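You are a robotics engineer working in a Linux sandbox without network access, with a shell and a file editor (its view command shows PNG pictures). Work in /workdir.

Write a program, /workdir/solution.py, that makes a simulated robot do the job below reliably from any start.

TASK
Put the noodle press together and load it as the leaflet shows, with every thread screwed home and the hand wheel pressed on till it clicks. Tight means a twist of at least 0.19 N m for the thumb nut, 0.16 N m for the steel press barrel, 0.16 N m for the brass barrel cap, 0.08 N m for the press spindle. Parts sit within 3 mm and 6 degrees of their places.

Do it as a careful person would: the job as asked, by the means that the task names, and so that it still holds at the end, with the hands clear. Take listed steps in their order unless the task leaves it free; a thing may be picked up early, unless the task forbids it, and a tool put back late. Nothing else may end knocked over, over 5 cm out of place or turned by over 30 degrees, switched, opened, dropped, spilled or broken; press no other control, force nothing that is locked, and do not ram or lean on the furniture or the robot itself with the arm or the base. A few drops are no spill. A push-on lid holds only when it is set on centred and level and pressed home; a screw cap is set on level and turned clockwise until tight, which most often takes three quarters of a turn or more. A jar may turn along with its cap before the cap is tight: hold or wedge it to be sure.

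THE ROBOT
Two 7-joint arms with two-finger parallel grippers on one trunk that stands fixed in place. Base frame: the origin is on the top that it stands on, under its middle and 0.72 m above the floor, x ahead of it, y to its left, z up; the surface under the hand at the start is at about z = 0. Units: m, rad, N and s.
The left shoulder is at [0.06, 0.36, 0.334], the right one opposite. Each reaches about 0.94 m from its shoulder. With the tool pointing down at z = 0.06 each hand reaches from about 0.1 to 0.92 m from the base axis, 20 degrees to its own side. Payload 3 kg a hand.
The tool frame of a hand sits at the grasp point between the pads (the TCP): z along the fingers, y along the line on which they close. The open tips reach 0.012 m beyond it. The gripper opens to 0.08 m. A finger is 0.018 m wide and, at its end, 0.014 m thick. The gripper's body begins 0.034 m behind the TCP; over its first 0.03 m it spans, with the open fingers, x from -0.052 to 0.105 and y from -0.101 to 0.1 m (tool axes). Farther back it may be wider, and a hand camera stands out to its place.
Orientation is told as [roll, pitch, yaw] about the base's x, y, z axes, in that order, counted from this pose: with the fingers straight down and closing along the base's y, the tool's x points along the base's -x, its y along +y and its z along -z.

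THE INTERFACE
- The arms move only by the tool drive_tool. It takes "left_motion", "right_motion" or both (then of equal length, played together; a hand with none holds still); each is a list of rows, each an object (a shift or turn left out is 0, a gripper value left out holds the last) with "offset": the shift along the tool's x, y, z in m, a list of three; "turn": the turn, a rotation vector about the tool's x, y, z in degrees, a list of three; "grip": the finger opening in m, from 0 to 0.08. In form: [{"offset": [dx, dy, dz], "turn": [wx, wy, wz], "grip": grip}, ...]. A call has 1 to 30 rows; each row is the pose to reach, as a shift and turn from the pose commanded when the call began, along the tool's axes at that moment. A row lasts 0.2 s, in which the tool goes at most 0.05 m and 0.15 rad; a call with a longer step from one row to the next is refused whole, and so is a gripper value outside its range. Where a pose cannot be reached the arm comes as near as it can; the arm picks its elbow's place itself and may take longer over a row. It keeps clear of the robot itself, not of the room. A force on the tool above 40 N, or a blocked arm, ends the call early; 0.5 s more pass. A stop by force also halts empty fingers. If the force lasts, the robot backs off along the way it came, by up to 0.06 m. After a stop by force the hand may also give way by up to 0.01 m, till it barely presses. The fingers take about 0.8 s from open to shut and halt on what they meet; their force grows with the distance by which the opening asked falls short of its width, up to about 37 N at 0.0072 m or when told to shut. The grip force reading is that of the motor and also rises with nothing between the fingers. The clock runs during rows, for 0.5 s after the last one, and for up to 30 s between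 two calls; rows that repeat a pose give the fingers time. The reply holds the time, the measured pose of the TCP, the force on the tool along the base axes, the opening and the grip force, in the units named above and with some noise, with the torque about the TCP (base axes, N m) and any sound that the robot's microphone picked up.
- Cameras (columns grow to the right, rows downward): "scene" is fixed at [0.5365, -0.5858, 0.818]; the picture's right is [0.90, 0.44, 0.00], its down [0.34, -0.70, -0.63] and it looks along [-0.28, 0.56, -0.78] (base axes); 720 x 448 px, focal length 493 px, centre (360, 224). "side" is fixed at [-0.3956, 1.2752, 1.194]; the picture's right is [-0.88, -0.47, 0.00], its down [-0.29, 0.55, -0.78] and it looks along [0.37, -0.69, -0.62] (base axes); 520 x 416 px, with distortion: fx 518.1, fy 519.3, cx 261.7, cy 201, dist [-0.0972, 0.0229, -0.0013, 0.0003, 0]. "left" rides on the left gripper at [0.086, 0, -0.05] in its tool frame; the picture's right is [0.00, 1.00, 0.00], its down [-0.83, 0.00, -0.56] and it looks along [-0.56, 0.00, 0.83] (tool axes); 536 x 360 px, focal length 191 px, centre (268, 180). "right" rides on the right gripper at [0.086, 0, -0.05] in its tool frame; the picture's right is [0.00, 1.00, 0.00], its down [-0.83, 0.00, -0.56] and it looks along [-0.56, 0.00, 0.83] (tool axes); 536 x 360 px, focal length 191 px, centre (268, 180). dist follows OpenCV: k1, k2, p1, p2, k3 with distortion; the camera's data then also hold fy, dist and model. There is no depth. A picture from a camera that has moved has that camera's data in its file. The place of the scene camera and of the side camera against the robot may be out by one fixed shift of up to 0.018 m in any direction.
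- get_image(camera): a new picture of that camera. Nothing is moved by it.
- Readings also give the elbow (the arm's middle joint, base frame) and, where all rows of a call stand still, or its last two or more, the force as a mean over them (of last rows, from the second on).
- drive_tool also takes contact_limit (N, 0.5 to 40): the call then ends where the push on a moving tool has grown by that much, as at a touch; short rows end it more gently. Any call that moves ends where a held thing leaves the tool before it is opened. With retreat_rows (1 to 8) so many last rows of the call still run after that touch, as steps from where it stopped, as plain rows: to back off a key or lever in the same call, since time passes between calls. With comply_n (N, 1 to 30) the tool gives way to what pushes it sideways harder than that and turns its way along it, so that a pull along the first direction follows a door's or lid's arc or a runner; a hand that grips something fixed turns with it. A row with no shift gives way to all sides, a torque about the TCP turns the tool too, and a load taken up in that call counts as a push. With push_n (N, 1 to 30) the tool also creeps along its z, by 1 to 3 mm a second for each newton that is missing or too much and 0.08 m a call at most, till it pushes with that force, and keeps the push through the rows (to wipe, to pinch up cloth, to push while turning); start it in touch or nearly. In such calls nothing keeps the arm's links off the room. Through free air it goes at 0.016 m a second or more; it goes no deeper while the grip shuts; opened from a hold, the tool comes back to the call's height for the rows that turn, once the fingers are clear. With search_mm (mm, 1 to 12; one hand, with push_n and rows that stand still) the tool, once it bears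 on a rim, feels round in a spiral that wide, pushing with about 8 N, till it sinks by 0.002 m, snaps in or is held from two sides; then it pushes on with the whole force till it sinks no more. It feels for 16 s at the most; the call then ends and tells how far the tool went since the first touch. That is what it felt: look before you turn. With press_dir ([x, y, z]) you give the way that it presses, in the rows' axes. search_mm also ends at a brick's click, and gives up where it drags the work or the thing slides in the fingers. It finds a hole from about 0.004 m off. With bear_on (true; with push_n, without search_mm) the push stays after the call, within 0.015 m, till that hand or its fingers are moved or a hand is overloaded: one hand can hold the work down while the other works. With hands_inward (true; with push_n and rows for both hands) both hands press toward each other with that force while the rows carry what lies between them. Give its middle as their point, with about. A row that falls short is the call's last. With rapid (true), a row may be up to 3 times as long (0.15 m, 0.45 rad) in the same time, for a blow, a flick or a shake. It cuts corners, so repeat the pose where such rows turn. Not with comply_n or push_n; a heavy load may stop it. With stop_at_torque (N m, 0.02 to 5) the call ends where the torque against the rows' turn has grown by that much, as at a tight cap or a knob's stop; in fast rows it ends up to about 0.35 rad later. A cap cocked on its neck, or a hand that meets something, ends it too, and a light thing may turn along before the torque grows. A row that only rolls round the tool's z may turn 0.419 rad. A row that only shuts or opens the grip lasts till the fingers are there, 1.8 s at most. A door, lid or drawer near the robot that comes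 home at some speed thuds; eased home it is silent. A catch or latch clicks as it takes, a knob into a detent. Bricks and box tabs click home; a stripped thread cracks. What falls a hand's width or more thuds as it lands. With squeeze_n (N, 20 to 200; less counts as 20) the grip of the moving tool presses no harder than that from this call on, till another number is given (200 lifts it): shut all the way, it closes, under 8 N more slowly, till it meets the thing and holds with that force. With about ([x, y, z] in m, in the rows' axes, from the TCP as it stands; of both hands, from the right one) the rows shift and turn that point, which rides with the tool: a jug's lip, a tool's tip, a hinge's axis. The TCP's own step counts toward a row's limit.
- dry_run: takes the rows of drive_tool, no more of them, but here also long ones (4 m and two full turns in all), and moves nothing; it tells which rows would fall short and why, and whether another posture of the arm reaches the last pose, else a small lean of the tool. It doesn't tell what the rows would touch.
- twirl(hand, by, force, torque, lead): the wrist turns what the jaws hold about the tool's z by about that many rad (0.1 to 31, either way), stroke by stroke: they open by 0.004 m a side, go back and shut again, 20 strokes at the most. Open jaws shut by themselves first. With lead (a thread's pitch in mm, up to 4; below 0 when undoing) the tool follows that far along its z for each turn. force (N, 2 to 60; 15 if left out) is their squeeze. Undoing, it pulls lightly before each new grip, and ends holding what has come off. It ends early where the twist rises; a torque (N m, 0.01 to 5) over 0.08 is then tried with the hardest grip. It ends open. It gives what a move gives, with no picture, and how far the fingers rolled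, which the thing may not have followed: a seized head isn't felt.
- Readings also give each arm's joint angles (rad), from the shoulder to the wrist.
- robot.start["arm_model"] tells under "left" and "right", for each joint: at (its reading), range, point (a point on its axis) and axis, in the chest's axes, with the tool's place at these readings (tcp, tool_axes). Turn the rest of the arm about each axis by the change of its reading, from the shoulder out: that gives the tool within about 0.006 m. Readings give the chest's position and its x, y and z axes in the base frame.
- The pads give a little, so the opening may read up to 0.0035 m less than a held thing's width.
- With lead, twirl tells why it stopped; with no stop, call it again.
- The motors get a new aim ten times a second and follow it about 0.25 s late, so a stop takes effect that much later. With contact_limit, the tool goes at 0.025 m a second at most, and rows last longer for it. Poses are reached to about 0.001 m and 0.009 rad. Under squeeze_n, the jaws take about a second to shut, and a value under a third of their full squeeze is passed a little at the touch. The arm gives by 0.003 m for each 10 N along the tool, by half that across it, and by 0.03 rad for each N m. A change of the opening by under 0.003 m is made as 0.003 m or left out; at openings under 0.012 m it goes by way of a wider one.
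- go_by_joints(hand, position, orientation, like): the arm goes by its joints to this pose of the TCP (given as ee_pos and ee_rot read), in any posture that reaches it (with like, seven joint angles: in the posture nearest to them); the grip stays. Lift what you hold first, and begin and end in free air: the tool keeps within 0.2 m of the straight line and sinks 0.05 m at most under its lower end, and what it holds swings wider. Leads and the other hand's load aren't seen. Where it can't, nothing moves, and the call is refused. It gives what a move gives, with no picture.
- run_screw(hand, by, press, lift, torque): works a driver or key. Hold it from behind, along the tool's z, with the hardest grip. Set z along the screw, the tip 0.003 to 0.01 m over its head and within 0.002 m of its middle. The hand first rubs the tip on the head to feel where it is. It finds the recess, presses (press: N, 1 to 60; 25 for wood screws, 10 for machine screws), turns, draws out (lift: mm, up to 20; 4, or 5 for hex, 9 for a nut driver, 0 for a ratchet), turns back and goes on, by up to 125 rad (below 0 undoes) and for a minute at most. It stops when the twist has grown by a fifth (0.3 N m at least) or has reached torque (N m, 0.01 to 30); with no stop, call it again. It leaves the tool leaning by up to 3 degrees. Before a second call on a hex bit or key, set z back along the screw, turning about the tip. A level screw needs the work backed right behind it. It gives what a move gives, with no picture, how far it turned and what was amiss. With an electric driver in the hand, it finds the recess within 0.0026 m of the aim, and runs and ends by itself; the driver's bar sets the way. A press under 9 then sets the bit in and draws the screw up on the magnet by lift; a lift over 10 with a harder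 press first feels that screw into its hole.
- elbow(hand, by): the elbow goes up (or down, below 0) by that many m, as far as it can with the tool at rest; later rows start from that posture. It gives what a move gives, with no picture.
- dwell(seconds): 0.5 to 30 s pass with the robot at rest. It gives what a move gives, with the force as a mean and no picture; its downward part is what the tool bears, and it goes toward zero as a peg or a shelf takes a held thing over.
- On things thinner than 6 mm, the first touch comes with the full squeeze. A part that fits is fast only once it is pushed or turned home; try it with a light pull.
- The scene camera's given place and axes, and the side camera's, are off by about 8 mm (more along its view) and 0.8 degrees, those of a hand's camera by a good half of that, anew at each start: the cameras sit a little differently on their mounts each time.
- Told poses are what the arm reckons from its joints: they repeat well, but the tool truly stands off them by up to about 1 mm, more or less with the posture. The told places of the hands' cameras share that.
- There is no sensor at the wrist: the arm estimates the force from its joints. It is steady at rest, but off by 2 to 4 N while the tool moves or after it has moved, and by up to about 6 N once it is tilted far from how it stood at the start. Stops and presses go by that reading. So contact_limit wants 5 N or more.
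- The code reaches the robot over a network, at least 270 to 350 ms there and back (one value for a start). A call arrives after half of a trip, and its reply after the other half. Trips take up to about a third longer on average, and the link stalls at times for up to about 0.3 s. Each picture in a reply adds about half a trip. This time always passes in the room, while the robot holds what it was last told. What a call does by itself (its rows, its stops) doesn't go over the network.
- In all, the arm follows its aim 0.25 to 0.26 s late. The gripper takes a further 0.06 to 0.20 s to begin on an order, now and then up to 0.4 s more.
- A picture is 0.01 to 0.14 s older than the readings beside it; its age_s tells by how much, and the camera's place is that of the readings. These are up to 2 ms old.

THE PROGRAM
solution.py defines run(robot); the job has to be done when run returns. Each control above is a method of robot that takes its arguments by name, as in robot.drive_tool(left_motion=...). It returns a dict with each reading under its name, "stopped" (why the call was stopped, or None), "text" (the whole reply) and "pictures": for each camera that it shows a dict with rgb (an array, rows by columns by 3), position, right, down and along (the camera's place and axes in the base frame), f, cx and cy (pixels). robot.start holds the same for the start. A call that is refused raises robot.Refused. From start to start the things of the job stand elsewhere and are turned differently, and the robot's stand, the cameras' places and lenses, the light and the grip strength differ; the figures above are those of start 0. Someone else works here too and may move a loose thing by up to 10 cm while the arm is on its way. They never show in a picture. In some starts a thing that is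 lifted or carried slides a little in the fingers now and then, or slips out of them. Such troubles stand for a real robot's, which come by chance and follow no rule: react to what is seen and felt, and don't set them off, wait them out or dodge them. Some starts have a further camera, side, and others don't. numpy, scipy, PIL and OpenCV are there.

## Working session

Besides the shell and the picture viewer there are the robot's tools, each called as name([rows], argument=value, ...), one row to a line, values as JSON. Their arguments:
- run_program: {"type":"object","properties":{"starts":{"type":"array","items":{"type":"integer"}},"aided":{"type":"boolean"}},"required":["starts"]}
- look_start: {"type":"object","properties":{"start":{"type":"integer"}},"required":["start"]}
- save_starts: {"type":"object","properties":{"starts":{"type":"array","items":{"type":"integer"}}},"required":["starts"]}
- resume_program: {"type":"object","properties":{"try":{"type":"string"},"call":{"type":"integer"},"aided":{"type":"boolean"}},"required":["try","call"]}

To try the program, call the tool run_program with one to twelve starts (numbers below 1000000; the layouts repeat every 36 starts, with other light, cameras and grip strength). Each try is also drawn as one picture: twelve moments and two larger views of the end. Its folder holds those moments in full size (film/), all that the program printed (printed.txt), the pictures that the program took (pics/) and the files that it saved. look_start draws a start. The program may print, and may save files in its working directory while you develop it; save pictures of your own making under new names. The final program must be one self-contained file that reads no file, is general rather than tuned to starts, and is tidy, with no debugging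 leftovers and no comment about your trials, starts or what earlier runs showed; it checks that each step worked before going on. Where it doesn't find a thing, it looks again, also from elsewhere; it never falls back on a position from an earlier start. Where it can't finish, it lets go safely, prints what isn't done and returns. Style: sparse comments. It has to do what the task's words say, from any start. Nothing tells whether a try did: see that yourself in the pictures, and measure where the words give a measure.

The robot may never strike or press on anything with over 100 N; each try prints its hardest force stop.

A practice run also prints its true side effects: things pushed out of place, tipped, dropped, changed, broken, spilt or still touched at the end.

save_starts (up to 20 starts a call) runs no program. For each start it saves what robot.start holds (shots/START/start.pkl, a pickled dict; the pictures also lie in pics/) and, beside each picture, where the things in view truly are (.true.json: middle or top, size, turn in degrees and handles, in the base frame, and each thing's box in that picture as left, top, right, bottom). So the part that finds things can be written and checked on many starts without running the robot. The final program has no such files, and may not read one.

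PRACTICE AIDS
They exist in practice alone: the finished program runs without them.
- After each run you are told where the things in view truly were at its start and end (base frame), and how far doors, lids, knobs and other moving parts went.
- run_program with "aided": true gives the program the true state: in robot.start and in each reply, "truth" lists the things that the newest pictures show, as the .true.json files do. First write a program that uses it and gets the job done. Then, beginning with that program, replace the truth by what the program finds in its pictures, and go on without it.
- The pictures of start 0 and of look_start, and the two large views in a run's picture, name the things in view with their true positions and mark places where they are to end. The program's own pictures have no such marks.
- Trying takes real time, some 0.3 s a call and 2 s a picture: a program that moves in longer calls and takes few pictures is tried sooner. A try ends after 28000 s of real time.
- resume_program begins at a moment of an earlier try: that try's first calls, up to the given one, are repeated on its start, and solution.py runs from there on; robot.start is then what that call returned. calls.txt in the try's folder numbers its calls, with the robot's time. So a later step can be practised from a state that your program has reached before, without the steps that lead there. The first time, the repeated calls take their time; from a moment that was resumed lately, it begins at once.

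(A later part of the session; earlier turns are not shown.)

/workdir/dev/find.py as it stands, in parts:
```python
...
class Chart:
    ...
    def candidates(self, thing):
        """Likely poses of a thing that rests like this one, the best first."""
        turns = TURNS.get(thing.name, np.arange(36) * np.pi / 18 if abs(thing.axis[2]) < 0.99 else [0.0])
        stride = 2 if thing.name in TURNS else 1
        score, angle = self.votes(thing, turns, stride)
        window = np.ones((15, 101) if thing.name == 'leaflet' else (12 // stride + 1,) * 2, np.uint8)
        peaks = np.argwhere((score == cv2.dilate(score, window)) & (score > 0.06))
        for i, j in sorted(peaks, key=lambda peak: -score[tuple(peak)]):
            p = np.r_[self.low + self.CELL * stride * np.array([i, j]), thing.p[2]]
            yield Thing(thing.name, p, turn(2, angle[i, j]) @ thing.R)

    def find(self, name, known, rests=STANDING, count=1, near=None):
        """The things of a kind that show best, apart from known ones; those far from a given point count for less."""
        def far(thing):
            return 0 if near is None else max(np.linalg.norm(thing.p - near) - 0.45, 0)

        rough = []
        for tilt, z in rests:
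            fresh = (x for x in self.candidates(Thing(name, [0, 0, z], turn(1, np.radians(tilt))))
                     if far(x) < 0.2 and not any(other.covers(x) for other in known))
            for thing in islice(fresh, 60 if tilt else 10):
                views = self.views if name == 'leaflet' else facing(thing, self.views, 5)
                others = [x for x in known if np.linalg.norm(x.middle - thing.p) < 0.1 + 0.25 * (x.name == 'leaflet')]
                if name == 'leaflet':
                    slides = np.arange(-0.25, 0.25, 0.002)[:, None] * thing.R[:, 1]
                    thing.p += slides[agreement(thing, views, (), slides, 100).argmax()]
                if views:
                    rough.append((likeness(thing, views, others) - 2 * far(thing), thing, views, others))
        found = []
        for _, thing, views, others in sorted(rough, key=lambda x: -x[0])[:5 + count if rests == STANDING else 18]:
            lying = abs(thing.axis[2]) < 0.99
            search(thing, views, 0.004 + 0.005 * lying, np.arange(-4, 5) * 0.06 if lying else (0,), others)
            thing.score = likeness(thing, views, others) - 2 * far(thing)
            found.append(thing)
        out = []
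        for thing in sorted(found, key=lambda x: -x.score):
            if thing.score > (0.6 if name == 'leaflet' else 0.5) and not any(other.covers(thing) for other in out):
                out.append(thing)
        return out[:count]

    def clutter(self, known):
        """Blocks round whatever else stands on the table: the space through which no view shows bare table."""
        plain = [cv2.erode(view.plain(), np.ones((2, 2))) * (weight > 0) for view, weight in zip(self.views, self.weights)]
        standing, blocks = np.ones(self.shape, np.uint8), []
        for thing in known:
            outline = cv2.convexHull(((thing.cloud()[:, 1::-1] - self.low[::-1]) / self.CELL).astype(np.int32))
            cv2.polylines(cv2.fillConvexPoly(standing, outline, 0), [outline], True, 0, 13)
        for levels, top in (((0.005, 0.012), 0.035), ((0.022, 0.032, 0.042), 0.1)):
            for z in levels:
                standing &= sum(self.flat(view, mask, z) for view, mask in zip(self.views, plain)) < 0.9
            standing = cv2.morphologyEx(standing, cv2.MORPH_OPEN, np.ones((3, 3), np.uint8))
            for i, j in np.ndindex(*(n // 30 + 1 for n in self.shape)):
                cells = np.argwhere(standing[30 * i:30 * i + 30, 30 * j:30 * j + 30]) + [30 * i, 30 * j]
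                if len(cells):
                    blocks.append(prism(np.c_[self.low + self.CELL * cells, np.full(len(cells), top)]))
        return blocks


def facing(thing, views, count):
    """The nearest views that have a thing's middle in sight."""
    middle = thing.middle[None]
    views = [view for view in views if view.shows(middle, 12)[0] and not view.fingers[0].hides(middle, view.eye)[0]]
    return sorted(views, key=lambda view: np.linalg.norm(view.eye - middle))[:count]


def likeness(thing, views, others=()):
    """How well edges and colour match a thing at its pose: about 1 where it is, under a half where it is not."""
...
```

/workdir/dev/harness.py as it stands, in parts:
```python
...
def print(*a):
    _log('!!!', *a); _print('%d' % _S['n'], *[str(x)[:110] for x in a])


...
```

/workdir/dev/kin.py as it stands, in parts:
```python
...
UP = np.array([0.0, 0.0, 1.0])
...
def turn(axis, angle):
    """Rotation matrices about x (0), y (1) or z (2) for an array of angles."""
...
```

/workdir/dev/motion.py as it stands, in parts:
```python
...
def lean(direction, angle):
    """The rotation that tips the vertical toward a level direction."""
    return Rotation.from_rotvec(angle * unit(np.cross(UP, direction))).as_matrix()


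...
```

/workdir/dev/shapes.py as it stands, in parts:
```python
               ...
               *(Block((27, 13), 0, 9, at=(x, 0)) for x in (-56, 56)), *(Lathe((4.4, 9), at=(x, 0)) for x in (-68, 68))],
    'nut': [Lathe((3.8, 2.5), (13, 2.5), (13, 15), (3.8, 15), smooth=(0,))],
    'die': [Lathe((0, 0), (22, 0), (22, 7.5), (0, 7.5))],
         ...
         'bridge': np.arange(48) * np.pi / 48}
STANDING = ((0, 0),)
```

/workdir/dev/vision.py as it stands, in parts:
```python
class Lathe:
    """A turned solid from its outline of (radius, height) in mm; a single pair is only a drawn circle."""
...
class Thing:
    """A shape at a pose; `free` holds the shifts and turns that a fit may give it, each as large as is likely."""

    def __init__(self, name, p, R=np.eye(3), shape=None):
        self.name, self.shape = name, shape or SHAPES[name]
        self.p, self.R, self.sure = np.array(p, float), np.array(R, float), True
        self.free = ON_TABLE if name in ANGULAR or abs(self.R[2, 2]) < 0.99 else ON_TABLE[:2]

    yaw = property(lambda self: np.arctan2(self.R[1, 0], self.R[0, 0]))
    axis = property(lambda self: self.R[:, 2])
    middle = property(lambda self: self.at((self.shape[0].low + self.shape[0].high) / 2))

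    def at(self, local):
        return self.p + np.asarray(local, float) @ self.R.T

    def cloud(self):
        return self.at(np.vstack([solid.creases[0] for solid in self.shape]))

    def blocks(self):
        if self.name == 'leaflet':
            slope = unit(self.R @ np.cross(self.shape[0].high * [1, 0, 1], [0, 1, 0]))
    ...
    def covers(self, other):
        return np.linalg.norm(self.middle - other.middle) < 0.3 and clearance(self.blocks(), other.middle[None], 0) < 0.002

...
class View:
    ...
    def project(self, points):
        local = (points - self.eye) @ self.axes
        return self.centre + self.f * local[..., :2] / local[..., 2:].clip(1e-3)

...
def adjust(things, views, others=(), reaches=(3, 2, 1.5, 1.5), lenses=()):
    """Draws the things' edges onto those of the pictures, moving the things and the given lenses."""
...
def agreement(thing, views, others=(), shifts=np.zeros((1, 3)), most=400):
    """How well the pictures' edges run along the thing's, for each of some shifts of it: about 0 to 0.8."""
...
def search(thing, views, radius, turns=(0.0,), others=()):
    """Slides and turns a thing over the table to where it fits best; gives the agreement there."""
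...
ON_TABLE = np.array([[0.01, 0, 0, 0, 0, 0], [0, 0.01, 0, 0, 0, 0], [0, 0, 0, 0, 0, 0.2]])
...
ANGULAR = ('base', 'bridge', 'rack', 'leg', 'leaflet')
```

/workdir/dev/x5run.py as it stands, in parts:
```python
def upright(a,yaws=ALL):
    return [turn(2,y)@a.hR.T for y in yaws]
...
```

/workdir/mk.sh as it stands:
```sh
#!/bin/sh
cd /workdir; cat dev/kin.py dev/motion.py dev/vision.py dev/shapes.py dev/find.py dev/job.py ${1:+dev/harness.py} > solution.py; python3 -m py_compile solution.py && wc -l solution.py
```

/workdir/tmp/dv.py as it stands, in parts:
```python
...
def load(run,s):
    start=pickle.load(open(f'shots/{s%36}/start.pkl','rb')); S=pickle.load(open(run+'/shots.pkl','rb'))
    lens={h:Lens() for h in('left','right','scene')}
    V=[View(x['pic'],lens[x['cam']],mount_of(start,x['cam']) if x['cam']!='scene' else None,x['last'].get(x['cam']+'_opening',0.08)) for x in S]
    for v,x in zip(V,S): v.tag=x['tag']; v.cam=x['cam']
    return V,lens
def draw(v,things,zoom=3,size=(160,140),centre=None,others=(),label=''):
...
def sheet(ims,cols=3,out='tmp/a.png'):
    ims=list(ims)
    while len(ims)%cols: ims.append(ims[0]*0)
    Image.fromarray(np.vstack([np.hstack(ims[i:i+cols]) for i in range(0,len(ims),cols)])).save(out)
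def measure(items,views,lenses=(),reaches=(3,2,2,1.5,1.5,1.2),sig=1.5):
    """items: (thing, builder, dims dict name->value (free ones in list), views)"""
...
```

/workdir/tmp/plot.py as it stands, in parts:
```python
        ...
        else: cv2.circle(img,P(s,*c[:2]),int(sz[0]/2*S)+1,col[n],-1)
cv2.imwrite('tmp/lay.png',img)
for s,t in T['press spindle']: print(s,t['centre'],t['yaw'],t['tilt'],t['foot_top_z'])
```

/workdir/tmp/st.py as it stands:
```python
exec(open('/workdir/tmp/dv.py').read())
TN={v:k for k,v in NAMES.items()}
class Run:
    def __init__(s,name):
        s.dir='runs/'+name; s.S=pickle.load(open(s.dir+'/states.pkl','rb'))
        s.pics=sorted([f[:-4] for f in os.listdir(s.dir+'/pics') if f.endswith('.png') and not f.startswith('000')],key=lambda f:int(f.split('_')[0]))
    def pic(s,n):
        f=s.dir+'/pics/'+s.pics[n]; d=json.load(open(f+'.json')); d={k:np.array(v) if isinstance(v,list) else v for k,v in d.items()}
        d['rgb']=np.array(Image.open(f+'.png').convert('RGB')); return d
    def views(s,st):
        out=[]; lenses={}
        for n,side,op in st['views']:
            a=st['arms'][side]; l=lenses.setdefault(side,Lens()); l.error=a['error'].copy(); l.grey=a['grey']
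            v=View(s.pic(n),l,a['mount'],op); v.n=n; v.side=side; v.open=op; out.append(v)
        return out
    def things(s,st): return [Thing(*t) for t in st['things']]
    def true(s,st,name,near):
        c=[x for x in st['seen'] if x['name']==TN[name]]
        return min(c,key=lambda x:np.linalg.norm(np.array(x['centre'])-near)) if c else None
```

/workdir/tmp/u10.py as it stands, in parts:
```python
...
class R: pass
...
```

View /workdir/tmp/a.png

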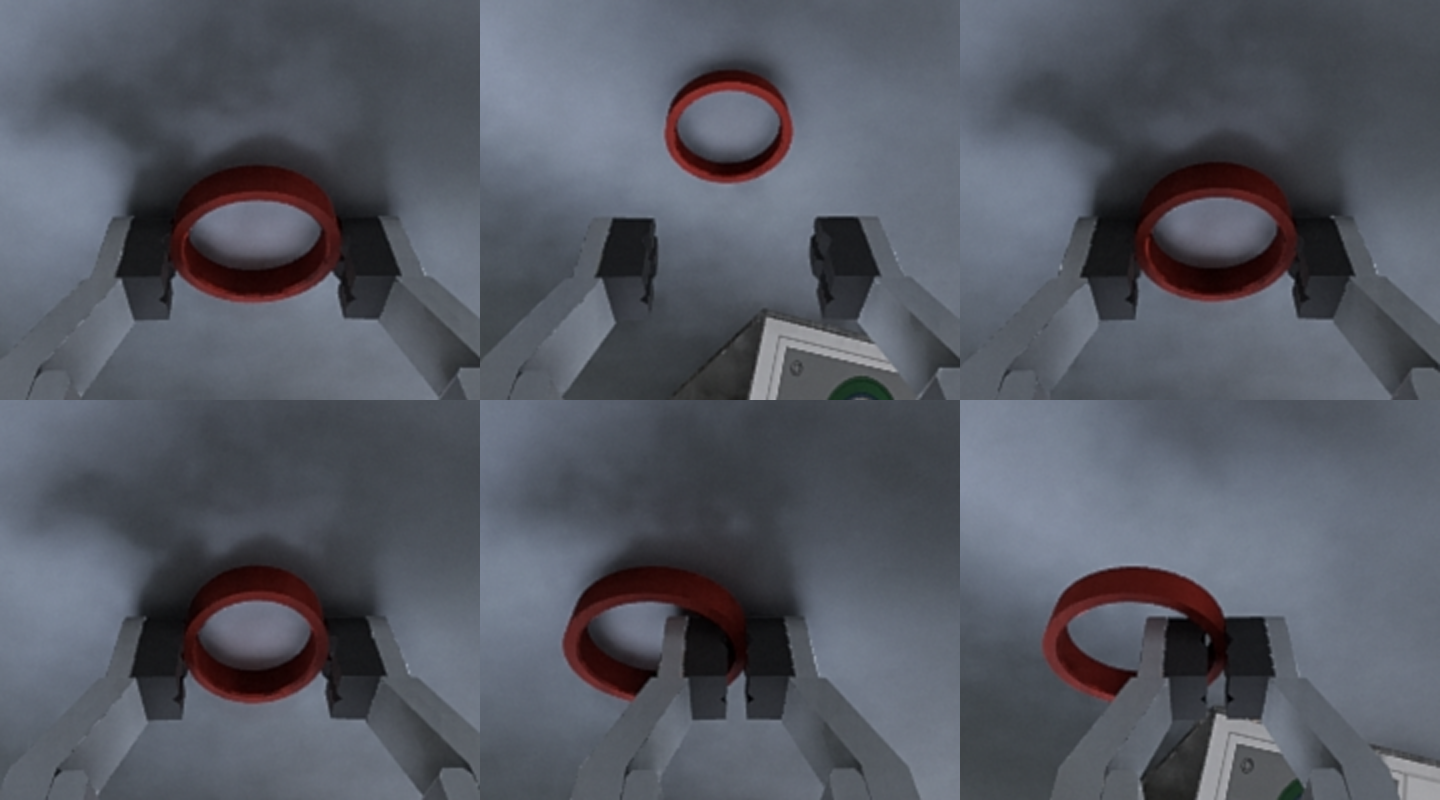

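```bash
cd /workdir && cat tmp/q5.py; cat tmp/mock.py | head -80; cat tmp/q9.py | head -40
cat > tmp/f2.py <<'EOF'
exec(open('/workdir/tmp/st.py').read())
ims=[]
for run,ns in (('022_start21',(374,403)),('022_start21',(275,293))):
    r=Run(run)
    for st in r.S:
        if ns[0]<=st['n']<=ns[1] and st['tag'] in('refit nut','feel'):
            for v in r.views(st):
                x=r.true(st,'nut',v.p); c=v.project(np.array(x['centre']))
                ims.append(draw(v,[],6,(70,60),c,label=f"{st['n']} {x['tilt']}"))
sheet(ims,3)
EOF
python3 tmp/f2.py
```

```text
# planner feasibility on known worlds, no vision
import os,sys,time,pickle; os.chdir('/workdir')
for f in ('kin','motion','vision','shapes','find','job'): exec(open(f'dev/{f}.py').read())
exec(open('tmp/mock.py').read())
class M(Mock):
    width=0; calls=0
    def drive_tool(s,left_motion=None,right_motion=None,**k):
        r=super().drive_tool(left_motion,right_motion,**k); h='left' if left_motion else 'right'; rows=left_motion or right_motion
        s.calls+=1
        if 'grip' in rows[-1]: r[h+'_opening']=max(rows[-1]['grip'],s.width-0.001)
        if 'push_n' in k: r['text']='heard: snap'
        return r
    def twirl(s,**k):
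        s.r['t']+=40; return dict(s.r,stopped='torque asked for')
adjust=lambda *a,**k: None
class J(Job):
    def look(s,arm): s.pics+=1; return None
    def refit(s,*a,**k): return 1.0
    def feel(s,arm,view): return 1.0
    def inspect(s,arm,part):
        spec,seated=PARTS[part.name],part.p[2]>0.0075 and part.axis[2]>0.9
        arm.line(arm.p-0.03*arm.R[:,2],speed=0.08); arm.line(arm.p+0.025*UP,grip=0.08 if part.name!='dish' else 0.03); s.sight(arm)
        if seated: part.p=s.seat(part,spec.home).p; part.R=turn(2,part.yaw)
        else: s.notes.append('relay '+part.name)
    def approach(s,arm,part,ranked):
        p,R=super().approach(arm,part,ranked); s.robot.width=girth(part,p); return p,R
    def take(s,part,**k):
        super().take(part,**k); s.notes.append(s.active.side[0]); 
    def takings(s,*a):
        r=super().takings(*a); s.lastcost=r[0]; return r
np.set_printoptions(precision=3,suppress=True,linewidth=200)
if len(sys.argv)>2:
    _tr=Arm.travel
    def tr(a,goal,blocks,then=(),grip=None):
        r=_tr(a,goal,blocks,then,grip)
        if not r:
            hs=(0,0.025,0.05,0.08,0.11,0.15,0.2,0.25)
            builtins.print('NOWAY',a.side,'from',a.p,a.R[:,2],a.q,'to',a.poses(goal)[0][0],a.poses(goal)[1][0][:,2],goal,'routes',len(list(a.routes(goal,blocks))),'lifts',[[round(a.sweep_gap(q,q,blocks)*1000) for _,q in a.lifted(x,*(y[0] for y in a.poses(x)))] for x in (a.q,goal)])
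        return r
    Arm.travel=tr
    _mv=Arm.move
    def mv(a,*p,**k):
        p0=a.p
        try: _mv(a,*p,**k)
        except Setback:
            import traceback; builtins.print('SHORT',a.side,p0,'->',p[0],a.R[:,2],a.q,traceback.extract_stack()[-2].name); raise
    Arm.move=mv
import builtins; LIMIT=1
for s in eval(sys.argv[1]):
    r=M(pickle.load(open(f'shots/{s%36}/start.pkl','rb'))); job=J(r); job.notes=[]; job.pics=0
    print=lambda *a,**k: job.notes.append('['+' '.join(map(str,a))+']')
    t0=time.process_time()
    for arm in job.arms: arm.line(np.r_[min(arm.p[0],0.58) if arm.p[2]>0.29 else arm.p[0],arm.p[1],max(arm.p[2],0.37)])
    for arm in sorted(job.arms,key=lambda arm:-arm.outward*arm.p[1]): job.park(arm)
    W,job.room=pickle.load(open(f'tmp/world{s}.pkl','rb')); job.things=[Thing(*x) for x in W]; job.active=job.arms[1]
    ok=True; job.clear()
    for step in STEPS:
        if not job.build(*step): ok=False; job.notes.append('FAILED '+step[0]); break
    job.finish()
    builtins.print(s,s%36,'OK' if ok else 'BAD','cpu %.0f sim %.0f calls %d pics %d'%(time.process_time()-t0,r.r['t'],r.calls,job.pics),' '.join(job.notes),flush=True)
# kinematic stand-in robot for offline smoke tests
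import copy
class Mock:
    class Refused(Exception): pass
    def __init__(s,start):
        s.start=start; s.r={k:v for k,v in start.items() if k!='pictures'}; s.ch={h:Chain(h,start) for h in('left','right')}; s.r['text']=''; s.r['stopped']=None; s.rows=0
    def pose(s,h): return np.array(s.r[h+'_ee_pos']),Rotation.from_euler('xyz',s.r[h+'_ee_rot']).as_matrix()@DOWN
    def follow(s,h,rows,check):
        p0,R0=s.pose(h); q=np.array(s.r[h+'_joint angles']); pp,RR=p0,R0; out=None
        for row in rows:
            p=p0+R0@np.array(row.get('offset',[0,0,0.])); R=R0@Rotation.from_rotvec(row.get('turn',[0,0,0]),degrees=True).as_matrix()
            if check: assert np.linalg.norm(p-pp)<=0.05 and angle_between(R,RR)<=(0.419 if np.linalg.norm(p-pp)<1e-9 and R[:,2]@RR[:,2]>0.99999 else 0.15),(np.linalg.norm(p-pp),angle_between(R,RR))
            if np.linalg.norm(p-pp)>1e-6 or angle_between(R,RR)>1e-5:
                Q=s.ch[h].solve(p,R)
                if not len(Q): return out,False
                c=np.linalg.norm((Q-q)*[.3,1,.3,1,1,1,1],axis=1)+0.6*(abs(Q[:,2])+0.5*abs(Q[:,4])); 
                if abs(Q[c.argmin()]-q)[3:].max()>1.0: return out,False
                q=Q[c.argmin()]
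            pp,RR=p,R; out=p,R,q
        return out,True
    def dry_run(s,left_motion=None,right_motion=None):
        h='left' if left_motion else 'right'
        return dict(text='every row is in reach' if s.follow(h,left_motion or right_motion,False)[1] else 'short')
    def drive_tool(s,left_motion=None,right_motion=None,**k):
        h='left' if left_motion else 'right'; rows=left_motion or right_motion; assert len(rows)<=30
        out,ok=s.follow(h,rows,True); s.r=dict(s.r); s.r['t']+=0.2*len(rows)+0.85
        if out: s.r[h+'_ee_pos']=out[0]; s.r[h+'_ee_rot']=Rotation.from_matrix(out[1]@DOWN).as_euler('xyz'); s.r[h+'_joint angles']=out[2]
        if 'grip' in rows[-1]: s.r[h+'_opening']=max(rows[-1]['grip'],0.024)
        s.r['text']='' if ok else 'mock fell short'
        return s.r
    def twirl(s,**k): return dict(s.r,stopped='torque')
    def get_image(s,camera):
        pic=dict(s.start['pictures'][camera]); p,R=s.pose(camera); R0=Rotation.from_euler('xyz',s.start[camera+'_ee_rot']).as_matrix()@DOWN
        pic['position']=p+R@R0.T@(np.array(pic['position'])-s.start[camera+'_ee_pos'])
        for k in('right','down','along'): pic[k]=R@R0.T@np.array(pic[k])
        pic['rgb']=pic['rgb']*0+100
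        return dict(pictures={camera:pic})
src=open('/workdir/tmp/q5.py').read().split('import builtins')[0]; exec(src)
np.set_printoptions(precision=3,suppress=True,linewidth=170)
for s in eval(sys.argv[1]):
  r=M(pickle.load(open(f'shots/{s%36}/start.pkl','rb'))); job=J(r); job.notes=[]; job.pics=0
  W,job.room=pickle.load(open(f'tmp/world{s}.pkl','rb')); job.things=[Thing(*x) for x in W]; job.active=job.arms[1]
  for name,job.side in STEPS:
    part=min([x for x in job.things if x.name==name and x not in job.done],key=lambda x: np.linalg.norm(x.p-job.seat(x,0).p))
    goal=job.seat(part,PARTS[name].stop); B=job.blocks(part); cost=job.takings(part,goal,job.tilts(part))[0]
    if cost>5:
      line=''
      for arm in job.arms:
        G=[];C=[];C0=[]
        for p,R in grasps(part,job.tilts(part)):
            balls=hand_balls(min(PARTS[name].width+0.018,0.08))
            G.append(hand_gap(p[None],R[None],B,balls)[0]); C.append(arm.posture([(p+0.05*UP,R),(p,R)],B)[1])
        G=np.array(G);C=np.array(C); hold=R.T@(part.p-p),R.T@part.R
        pl=[x[0] for x in job.placings(arm,part,hold,goal)] if name!='spindle' else [0]
        line+=' | %s r %.2f gap %.0f post %.1f both %.1f place %.1f'%(arm.side[0],np.linalg.norm((part.p-arm.shoulder)[:2]),G.max()*1000,C.min(),np.where(G>0.0005,C+3*np.clip(1-G/0.02,0,9)**2,np.inf).min(),min(pl,default=np.inf))
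      print(s%36,name,part.p[:2].round(2),'%.1f'%cost,line,flush=True)
    h=job.seat(part,PARTS[name].home); part.p,part.R=h.p,h.R; job.done.append(part)
```

View /workdir/tmp/a.png

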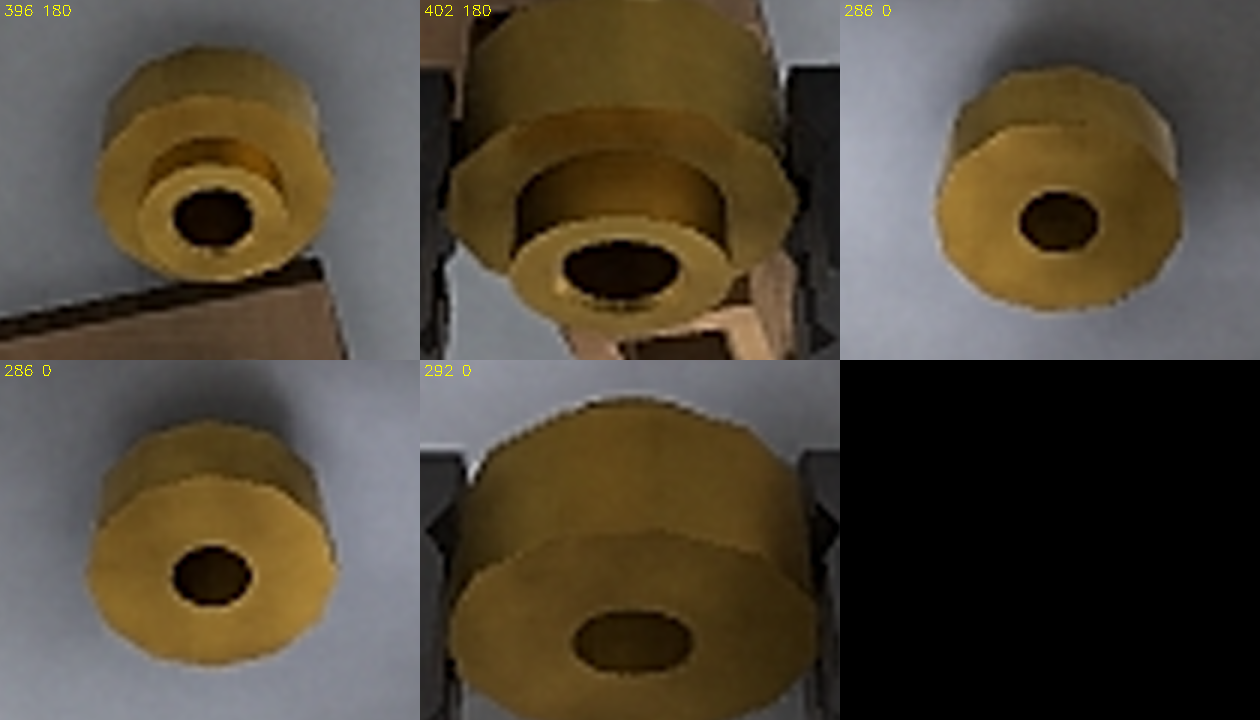

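```bash
cd /workdir && cat > tmp/f3.py <<'EOF'
exec(open('/workdir/tmp/st.py').read())
def nut(r,rb,hb,top,hole): return [Lathe((hole,0),(rb,0),(rb,hb),(r,hb),(r,top),(hole,top))]
r=Run('022_start21'); items=[]; V=[]; d=dict(r=13.2,rb=7.5,hb=5,top=15,hole=4); ims=[]
for st in r.S:
    if st['tag']=='refit nut' and (st['n'] in(286,396) or 455<st['n']<500):
        vs=r.views(st); x=r.true(st,'nut',vs[0].p); c=np.array(x['centre']); inv=x['tilt']>90
        t=Thing('nut',c+(0.0075 if inv else -0.0075)*UP,turn(1,np.pi*inv),nut(**d)); t.free=np.diag([.002,.002,.001,0,0,0])[:3]
        adjust([t],vs); dd=dict(d)
        measure([(t,nut,dd,['r','rb','hb','top','hole'] if inv else ['r','hb','top','hole'],vs)],vs); print(st['n'],len(vs),x)
        ims+=[draw(v,[t],6,(70,60),v.project(t.middle)) for v in vs]
sheet(ims[:9],3)
EOF
OMP_NUM_THREADS=1 python3 tmp/f3.py
```

```text
median residual 0.14082050754864076
nut [135.89  49.84   0.14] yaw 0.0 {'r': 13.1, 'rb': 7.5, 'hb': 5.0, 'top': 15.0, 'hole': 4.2}
286 2 {'name': 'thumb nut', 'centre': [0.135, 0.05, 0.008], 'size': [0.027, 0.027, 0.015], 'yaw': 157.0, 'tilt': 0, 'foot_top_z': [0.0, 0.015]}
median residual 0.20395835938519807
nut [399.78 103.96  14.76] yaw 180.0 {'r': 13.1, 'rb': 7.9, 'hb': 4.5, 'top': 14.6, 'hole': 4.2}
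396 1 {'name': 'thumb nut', 'centre': [0.4, 0.104, 0.008], 'size': [0.027, 0.027, 0.015], 'yaw': 172.0, 'tilt': 180, 'foot_top_z': [0.0, 0.015]}
median residual 0.19119853261201022
nut [315.95  68.02  98.22] yaw 180.0 {'r': 13.2, 'rb': 7.9, 'hb': 4.9, 'top': 14.5, 'hole': 4.2}
458 2 {'name': 'thumb nut', 'centre': [0.315, 0.068, 0.091], 'size': [0.027, 0.027, 0.015], 'yaw': -179.0, 'tilt': 180, 'foot_top_z': [0.084, 0.099]}
median residual 0.2084905886629783
nut [315.8   68.09  98.56] yaw 180.0 {'r': 13.2, 'rb': 8.0, 'hb': 4.9, 'top': 14.7, 'hole': 4.6}
466 2 {'name': 'thumb nut', 'centre': [0.315, 0.068, 0.091], 'size': [0.027, 0.027, 0.015], 'yaw': -179.0, 'tilt': 180, 'foot_top_z': [0.084, 0.099]}
median residual 0.1985902535362974
nut [315.09  67.9   98.77] yaw 180.0 {'r': 13.2, 'rb': 8.0, 'hb': 5.1, 'top': 15.1, 'hole': 4.0}
491 2 {'name': 'thumb nut', 'centre': [0.315, 0.068, 0.091], 'size': [0.027, 0.027, 0.015], 'yaw': -179.0, 'tilt': 180, 'foot_top_z': [0.084, 0.099]}
median residual 0.17918651368327781
nut [315.07  67.88  98.82] yaw 180.0 {'r': 13.2, 'rb': 8.0, 'hb': 5.1, 'top': 15.0, 'hole': 4.0}
499 2 {'name': 'thumb nut', 'centre': [0.315, 0.068, 0.091], 'size': [0.027, 0.027, 0.015], 'yaw': -179.0, 'tilt': 180, 'foot_top_z': [0.084, 0.099]}
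```

```bash
cd /workdir && cat > tmp/plan_map.py <<'EOF'
exec(open('/workdir/tmp/dv.py').read())
ims=[]
for s in eval(sys.argv[1]):
    W,room=pickle.load(open(f'tmp/world{s}.pkl','rb')); T=[Thing(*x) for x in W]; b=T[0]
    im=np.full((480,640,3),255,np.uint8); y0=b.p[1]+0.53
    px=lambda P: np.c_[(y0-P[:,1])*600,(0.68-P[:,0])*600].astype(np.int32)
    X,Y=np.meshgrid(0.68-np.arange(480)/600,y0-np.arange(640)/600,indexing='ij'); P=np.dstack([X,Y,0*X+0.01])
    for bl in room: im[((P@bl[:,:3].T-bl[:,3]).max(-1)<0)]=(255,200,200)
    for t in T:
        cv2.polylines(im,[cv2.convexHull(px(t.cloud()))],True,(0,0,200) if t.name=='spindle' else (0,0,0)); cv2.putText(im,t.name[:4],tuple(px(t.middle[None])[0]-[12,0]),0,0.35,(200,0,0))
    for y in (0.36,-0.36): cv2.circle(im,tuple(px(np.array([[0.06,y,0]]))[0]),47,(0,150,0),2); cv2.rectangle(im,*map(tuple,px(np.array([[0.02,y+0.097,0],[-0.095,y-0.097,0]]))),(0,150,0))
    sp=[t for t in T if t.name=='spindle'][0]
    cv2.putText(im,f'{s%36} sp {sp.p[:2].round(3)} {np.degrees(np.arctan2(sp.axis[1],sp.axis[0])):.0f}',(5,15),0,0.5,(0,0,0)); ims.append(im)
sheet(ims,2,'tmp/lay.png')
EOF
python3 tmp/plan_map.py "[46,55,56,58,41]"
```

```text
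(no output)
```

View /workdir/tmp/lay.png

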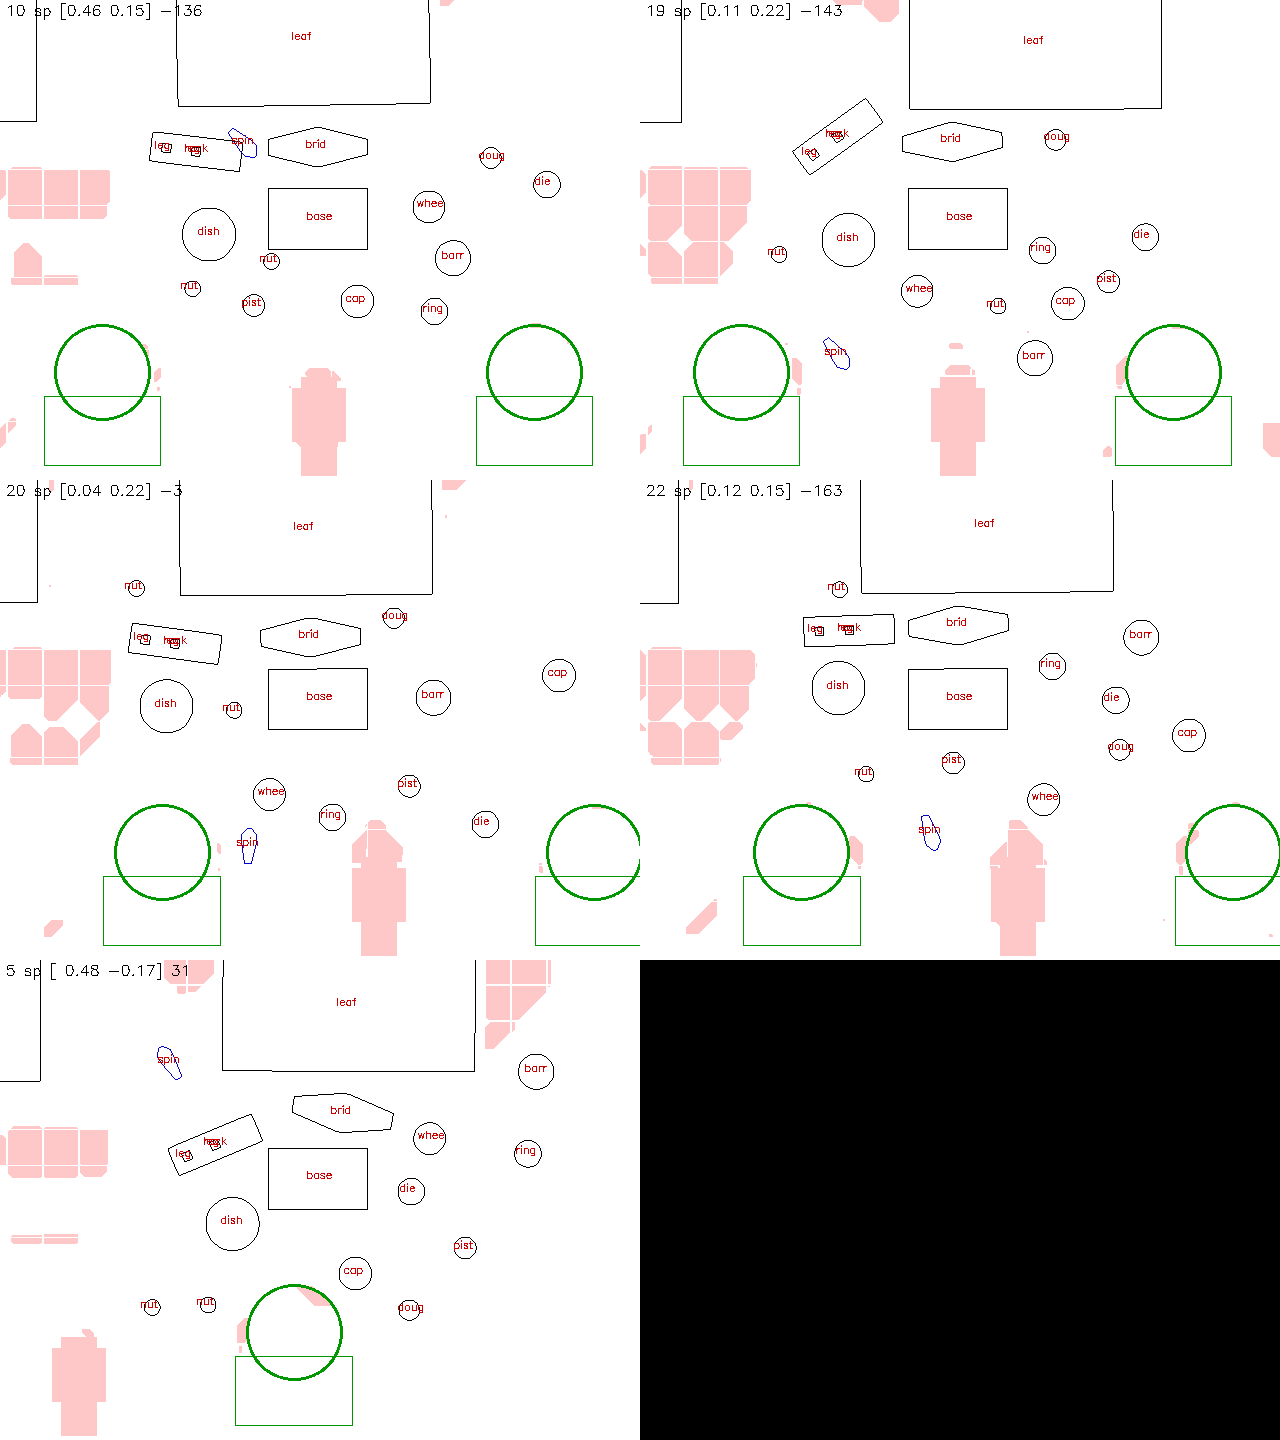

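```bash
cd /workdir && cp -r dev dev_old_022
python3 - <<'EOF'
import re
p='dev/shapes.py'; s=open(p).read()
s=s.replace("'nut': [Lathe((3.8, 2.5), (13, 2.5), (13, 15), (3.8, 15), smooth=(0,))],","'nut': [Lathe((4.1, 0), (8, 0), (8, 5), (13.15, 5), (13.15, 15), (4.1, 15))],")
s=s.replace("STANDING = ((0, 0),)\n","""# The tilts in degrees at which a part comes to rest, other than upright.
LIES = {'leg': (90,), 'nut': (90, 180), 'barrel': (98, 180), 'dough': (90,), 'piston': (90, 134, 180), 'cap': (90, 180),
        'spindle': (80, 97), 'wheel': (90, 180)}


def resting(name, point, tilt=0, yaw=0.0):
    \"\"\"A thing that rests at some tilt with its middle over a point.\"\"\"
    thing = Thing(name, [0, 0, 0], turn(2, yaw) @ turn(1, np.radians(tilt)))
    thing.p = point - np.r_[thing.middle[:2], thing.cloud()[:, 2].min()] if tilt else np.array(point, float)
    return thing
""")
open(p,'w').write(s)

p='dev/vision.py'; s=open(p).read()
s=s.replace("""    axis = property(lambda self: self.R[:, 2])
""","""    axis = property(lambda self: self.R[:, 2])
    tilt = property(lambda self: np.arccos(np.clip(self.R[2, 2], -1, 1)))
    lying = property(lambda self: abs(self.R[2, 2]) < 0.85)
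""")
s=s.replace("self.free = ON_TABLE if name in ANGULAR or abs(self.R[2, 2]) < 0.99 else ON_TABLE[:2]","self.free = ON_TABLE if name in ANGULAR or self.lying else ON_TABLE[:2]")
open(p,'w').write(s)

p='dev/find.py'; s=open(p).read()
s=s.replace("if abs(thing.axis[2]) < 0.99 else [0.0])","if thing.lying else [0.0])")
a=s.index("    def find(self"); b=s.index("    def clutter")
s=s[:a]+'''    def find(self, name, known, tilts=(0,), count=1, near=None, floor=0.0):
        """The things of a kind that show best, apart from known ones; those far from a given point count for less."""
        def far(thing):
            return 0 if near is None else max(np.linalg.norm(thing.p - near) - 0.45, 0)

        found = []
        for tilt in tilts:
            model, rough = resting(name, floor * UP, tilt), []
            fresh = (x for x in self.candidates(model) if far(x) < 0.2 and not any(other.covers(x) for other in known))
            for thing in islice(fresh, 60 if model.lying else 10):
                views = self.views if name == 'leaflet' else facing(thing, self.views, 5)
                others = [x for x in known if np.linalg.norm(x.middle - thing.p) < 0.1 + 0.25 * (x.name == 'leaflet')]
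                if name == 'leaflet':
                    slides = np.arange(-0.25, 0.25, 0.002)[:, None] * thing.R[:, 1]
                    thing.p += slides[agreement(thing, views, (), slides, 100).argmax()]
                if views:
                    rough.append((likeness(thing, views, others) - 2 * far(thing), thing, views, others))
            for _, thing, views, others in sorted(rough, key=lambda x: -x[0])[:count + (11 if model.lying else 5)]:
                search(thing, views, 0.009 if model.lying else 0.004, np.arange(-4, 5) * 0.06 if model.lying else (0,), others)
                thing.score = likeness(thing, views, others) - 2 * far(thing)
                found.append(thing)
        out = []
        for thing in sorted(found, key=lambda x: -x.score):
            if thing.score > (0.6 if name == 'leaflet' else 0.5) and not any(other.covers(thing) for other in out):
                out.append(thing)
        return out[:count]

'''+s[b:]
open(p,'w').write(s)
EOF
cat tmp/u10.py; sed -n 1,12p tmp/u6.py
```

```text
# offline test of Bench.explore on saved surveys
import sys,time,pickle,os,glob
os.chdir('/workdir')
exec(open('tmp/dv.py').read()); exec(open('dev/job.py').read())
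class R: pass
for s in eval(sys.argv[1]):
    r=R(); r.start=pickle.load(open(f'shots/{s%36}/start.pkl','rb')); job=Job(r)
    V,lens=survey(run_of(s))
    for a in job.arms: a.lens=lens[a.side]; a.line=lambda *x,**k: True
    job.park=lambda a: None; job.survey=lambda: V; calibrate_=calibrate; calibrate=lambda *a: None
    t0=time.process_time(); job.explore(); calibrate=calibrate_
    T=truth(s); line=[]
    for n in sorted({x.name for x in T}):
        tt=[x for x in T if x.name==n]; ff=[x for x in job.things if x.name==n]
        errs=[min([np.linalg.norm((x.p-f.middle)[:2]) for f in ff],default=9) for x in tt]
        if max(errs)>0.0025 or n in('leg','spindle'): line.append('%s %s sc %s'%(n,np.round(np.array(errs)*1000,1),[round(float(f.score),2) for f in ff]))
    print(s,'%.0fs'%(time.process_time()-t0),len(job.room),'leaf',sum(x.name=='leaflet' for x in job.things),' | '.join(line),flush=True)
    pickle.dump(([(k.name,k.p,k.R) for k in job.things],job.room),open(f'tmp/world{s}.pkl','wb'))
exec(open('/workdir/tmp/dv.py').read())
import time
for s in eval(sys.argv[1]):
    V,lens=survey(run_of(s)); t0=time.time(); C=Chart(V,(-0.08,-0.95),(0.7,0.95)); T=truth(s); known=[]; line=[]
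    for n,c in (('base',1),('leaflet',4),('rack',1),('bridge',1),('dish',1),('ring',1),('cap',1),('die',1),('nut',2),('wheel',1),('piston',1),('dough',1),('barrel',1),('spindle',1)):
        F=C.find(n,known,[(80,.0056),(97,.018)] if n=='spindle' else [(0,0)],c+(n!='leaflet'),known[0].p if known and n!='leaflet' else None)
        known+=F[:c]
        bad=[f for f in F[:c] if n not in('base','leaflet','rack') and min(np.linalg.norm((x.p-f.middle)[:2]) for x in T if x.name==n)>0.006]
        if n=='leaflet': line.append('leaf '+' '.join('%.2f'%(f.score) for f in F)); known=[k for k in known if k.score>0.6]
        elif bad or len(F)<c or F[c-1].score<0.7 or (len(F)>c and F[c].score>0.75*F[c-1].score) or n=='spindle': line.append(n+' BAD'*bool(bad or len(F)<c)+' '+' '.join('%.2f(%d,%d)'%(f.score,*f.p[:2]*100) for f in F))
    t1=time.time(); B=C.clutter(known)
    print(s,'%.0f+%.0fs'%(t1-t0,time.time()-t1),len(B),'base',(known[0].p[:2]*100).round(),' | '.join(line),flush=True)
```

```bash
cd /workdir && ls dev_old_022 | head -3; grep -n "lying\|def resting\|LIES" dev/vision.py dev/shapes.py dev/find.py | cut -c1-160; diff dev/job.py dev_old_022/job.py && echo "job.py unchanged"; sed -n 70,100p tmp/dv.py
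```

```text
find.py
harness.py
job.py
dev/vision.py:94:        self.free = ON_TABLE if name in ANGULAR or self.lying else ON_TABLE[:2]
dev/vision.py:99:    lying = property(lambda self: abs(self.R[2, 2]) < 0.85)
dev/shapes.py:30:LIES = {'leg': (90,), 'nut': (90, 180), 'barrel': (98, 180), 'dough': (90,), 'piston': (90, 134, 180), 'cap': (90, 180),
dev/shapes.py:34:def resting(name, point, tilt=0, yaw=0.0):
dev/find.py:100:        turns = TURNS.get(thing.name, np.arange(36) * np.pi / 18 if thing.lying else [0.0])
dev/find.py:118:            for thing in islice(fresh, 60 if model.lying else 10):
dev/find.py:126:            for _, thing, views, others in sorted(rough, key=lambda x: -x[0])[:count + (11 if model.lying else 5)]:
dev/find.py:127:                search(thing, views, 0.009 if model.lying else 0.004, np.arange(-4, 5) * 0.06 if model.lying else (0,), others)
job.py unchanged
        for st,t in TT[k]:
            if st==s%36:
                x=Thing(n,[*t['centre'][:2],0.005*(n=='leg')],turn(2,np.radians(t['yaw']))); x.raw=t; out.append(x)
    return out
def run_of(s): return glob.glob(f'runs/01[289]_start{s}')[0]
def survey(run):
    S=pickle.load(open(run+'/shots.pkl','rb')); lens={h:Lens() for h in('left','right')}; V=[]
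    for h in lens:
        shots=[(x['pic'],np.array(x['last'][h+'_ee_pos']),Rotation.from_euler('xyz',x['last'][h+'_ee_rot']).as_matrix()@DOWN) for x in S if x['cam']==h]
        m=lens[h].m=mounting(shots)
        V+=[View(x[0],lens[h],m[0],0.08) for x in shots]
        lens[h].grey=np.median([x[0]['rgb'][:240:8,::8] for x in shots],axis=(0,1,2))
    f=run+'/cal.pkl'
    try:
        for l,e in zip(lens.values(),pickle.load(open('tmp/cal_%s.pkl'%run.split('/')[1],'rb'))): l.error=e
    except FileNotFoundError:
        calibrate(V,list(lens.values())); pickle.dump([l.error for l in lens.values()],open('tmp/cal_%s.pkl'%run.split('/')[1],'wb'))
    return V,lens
```

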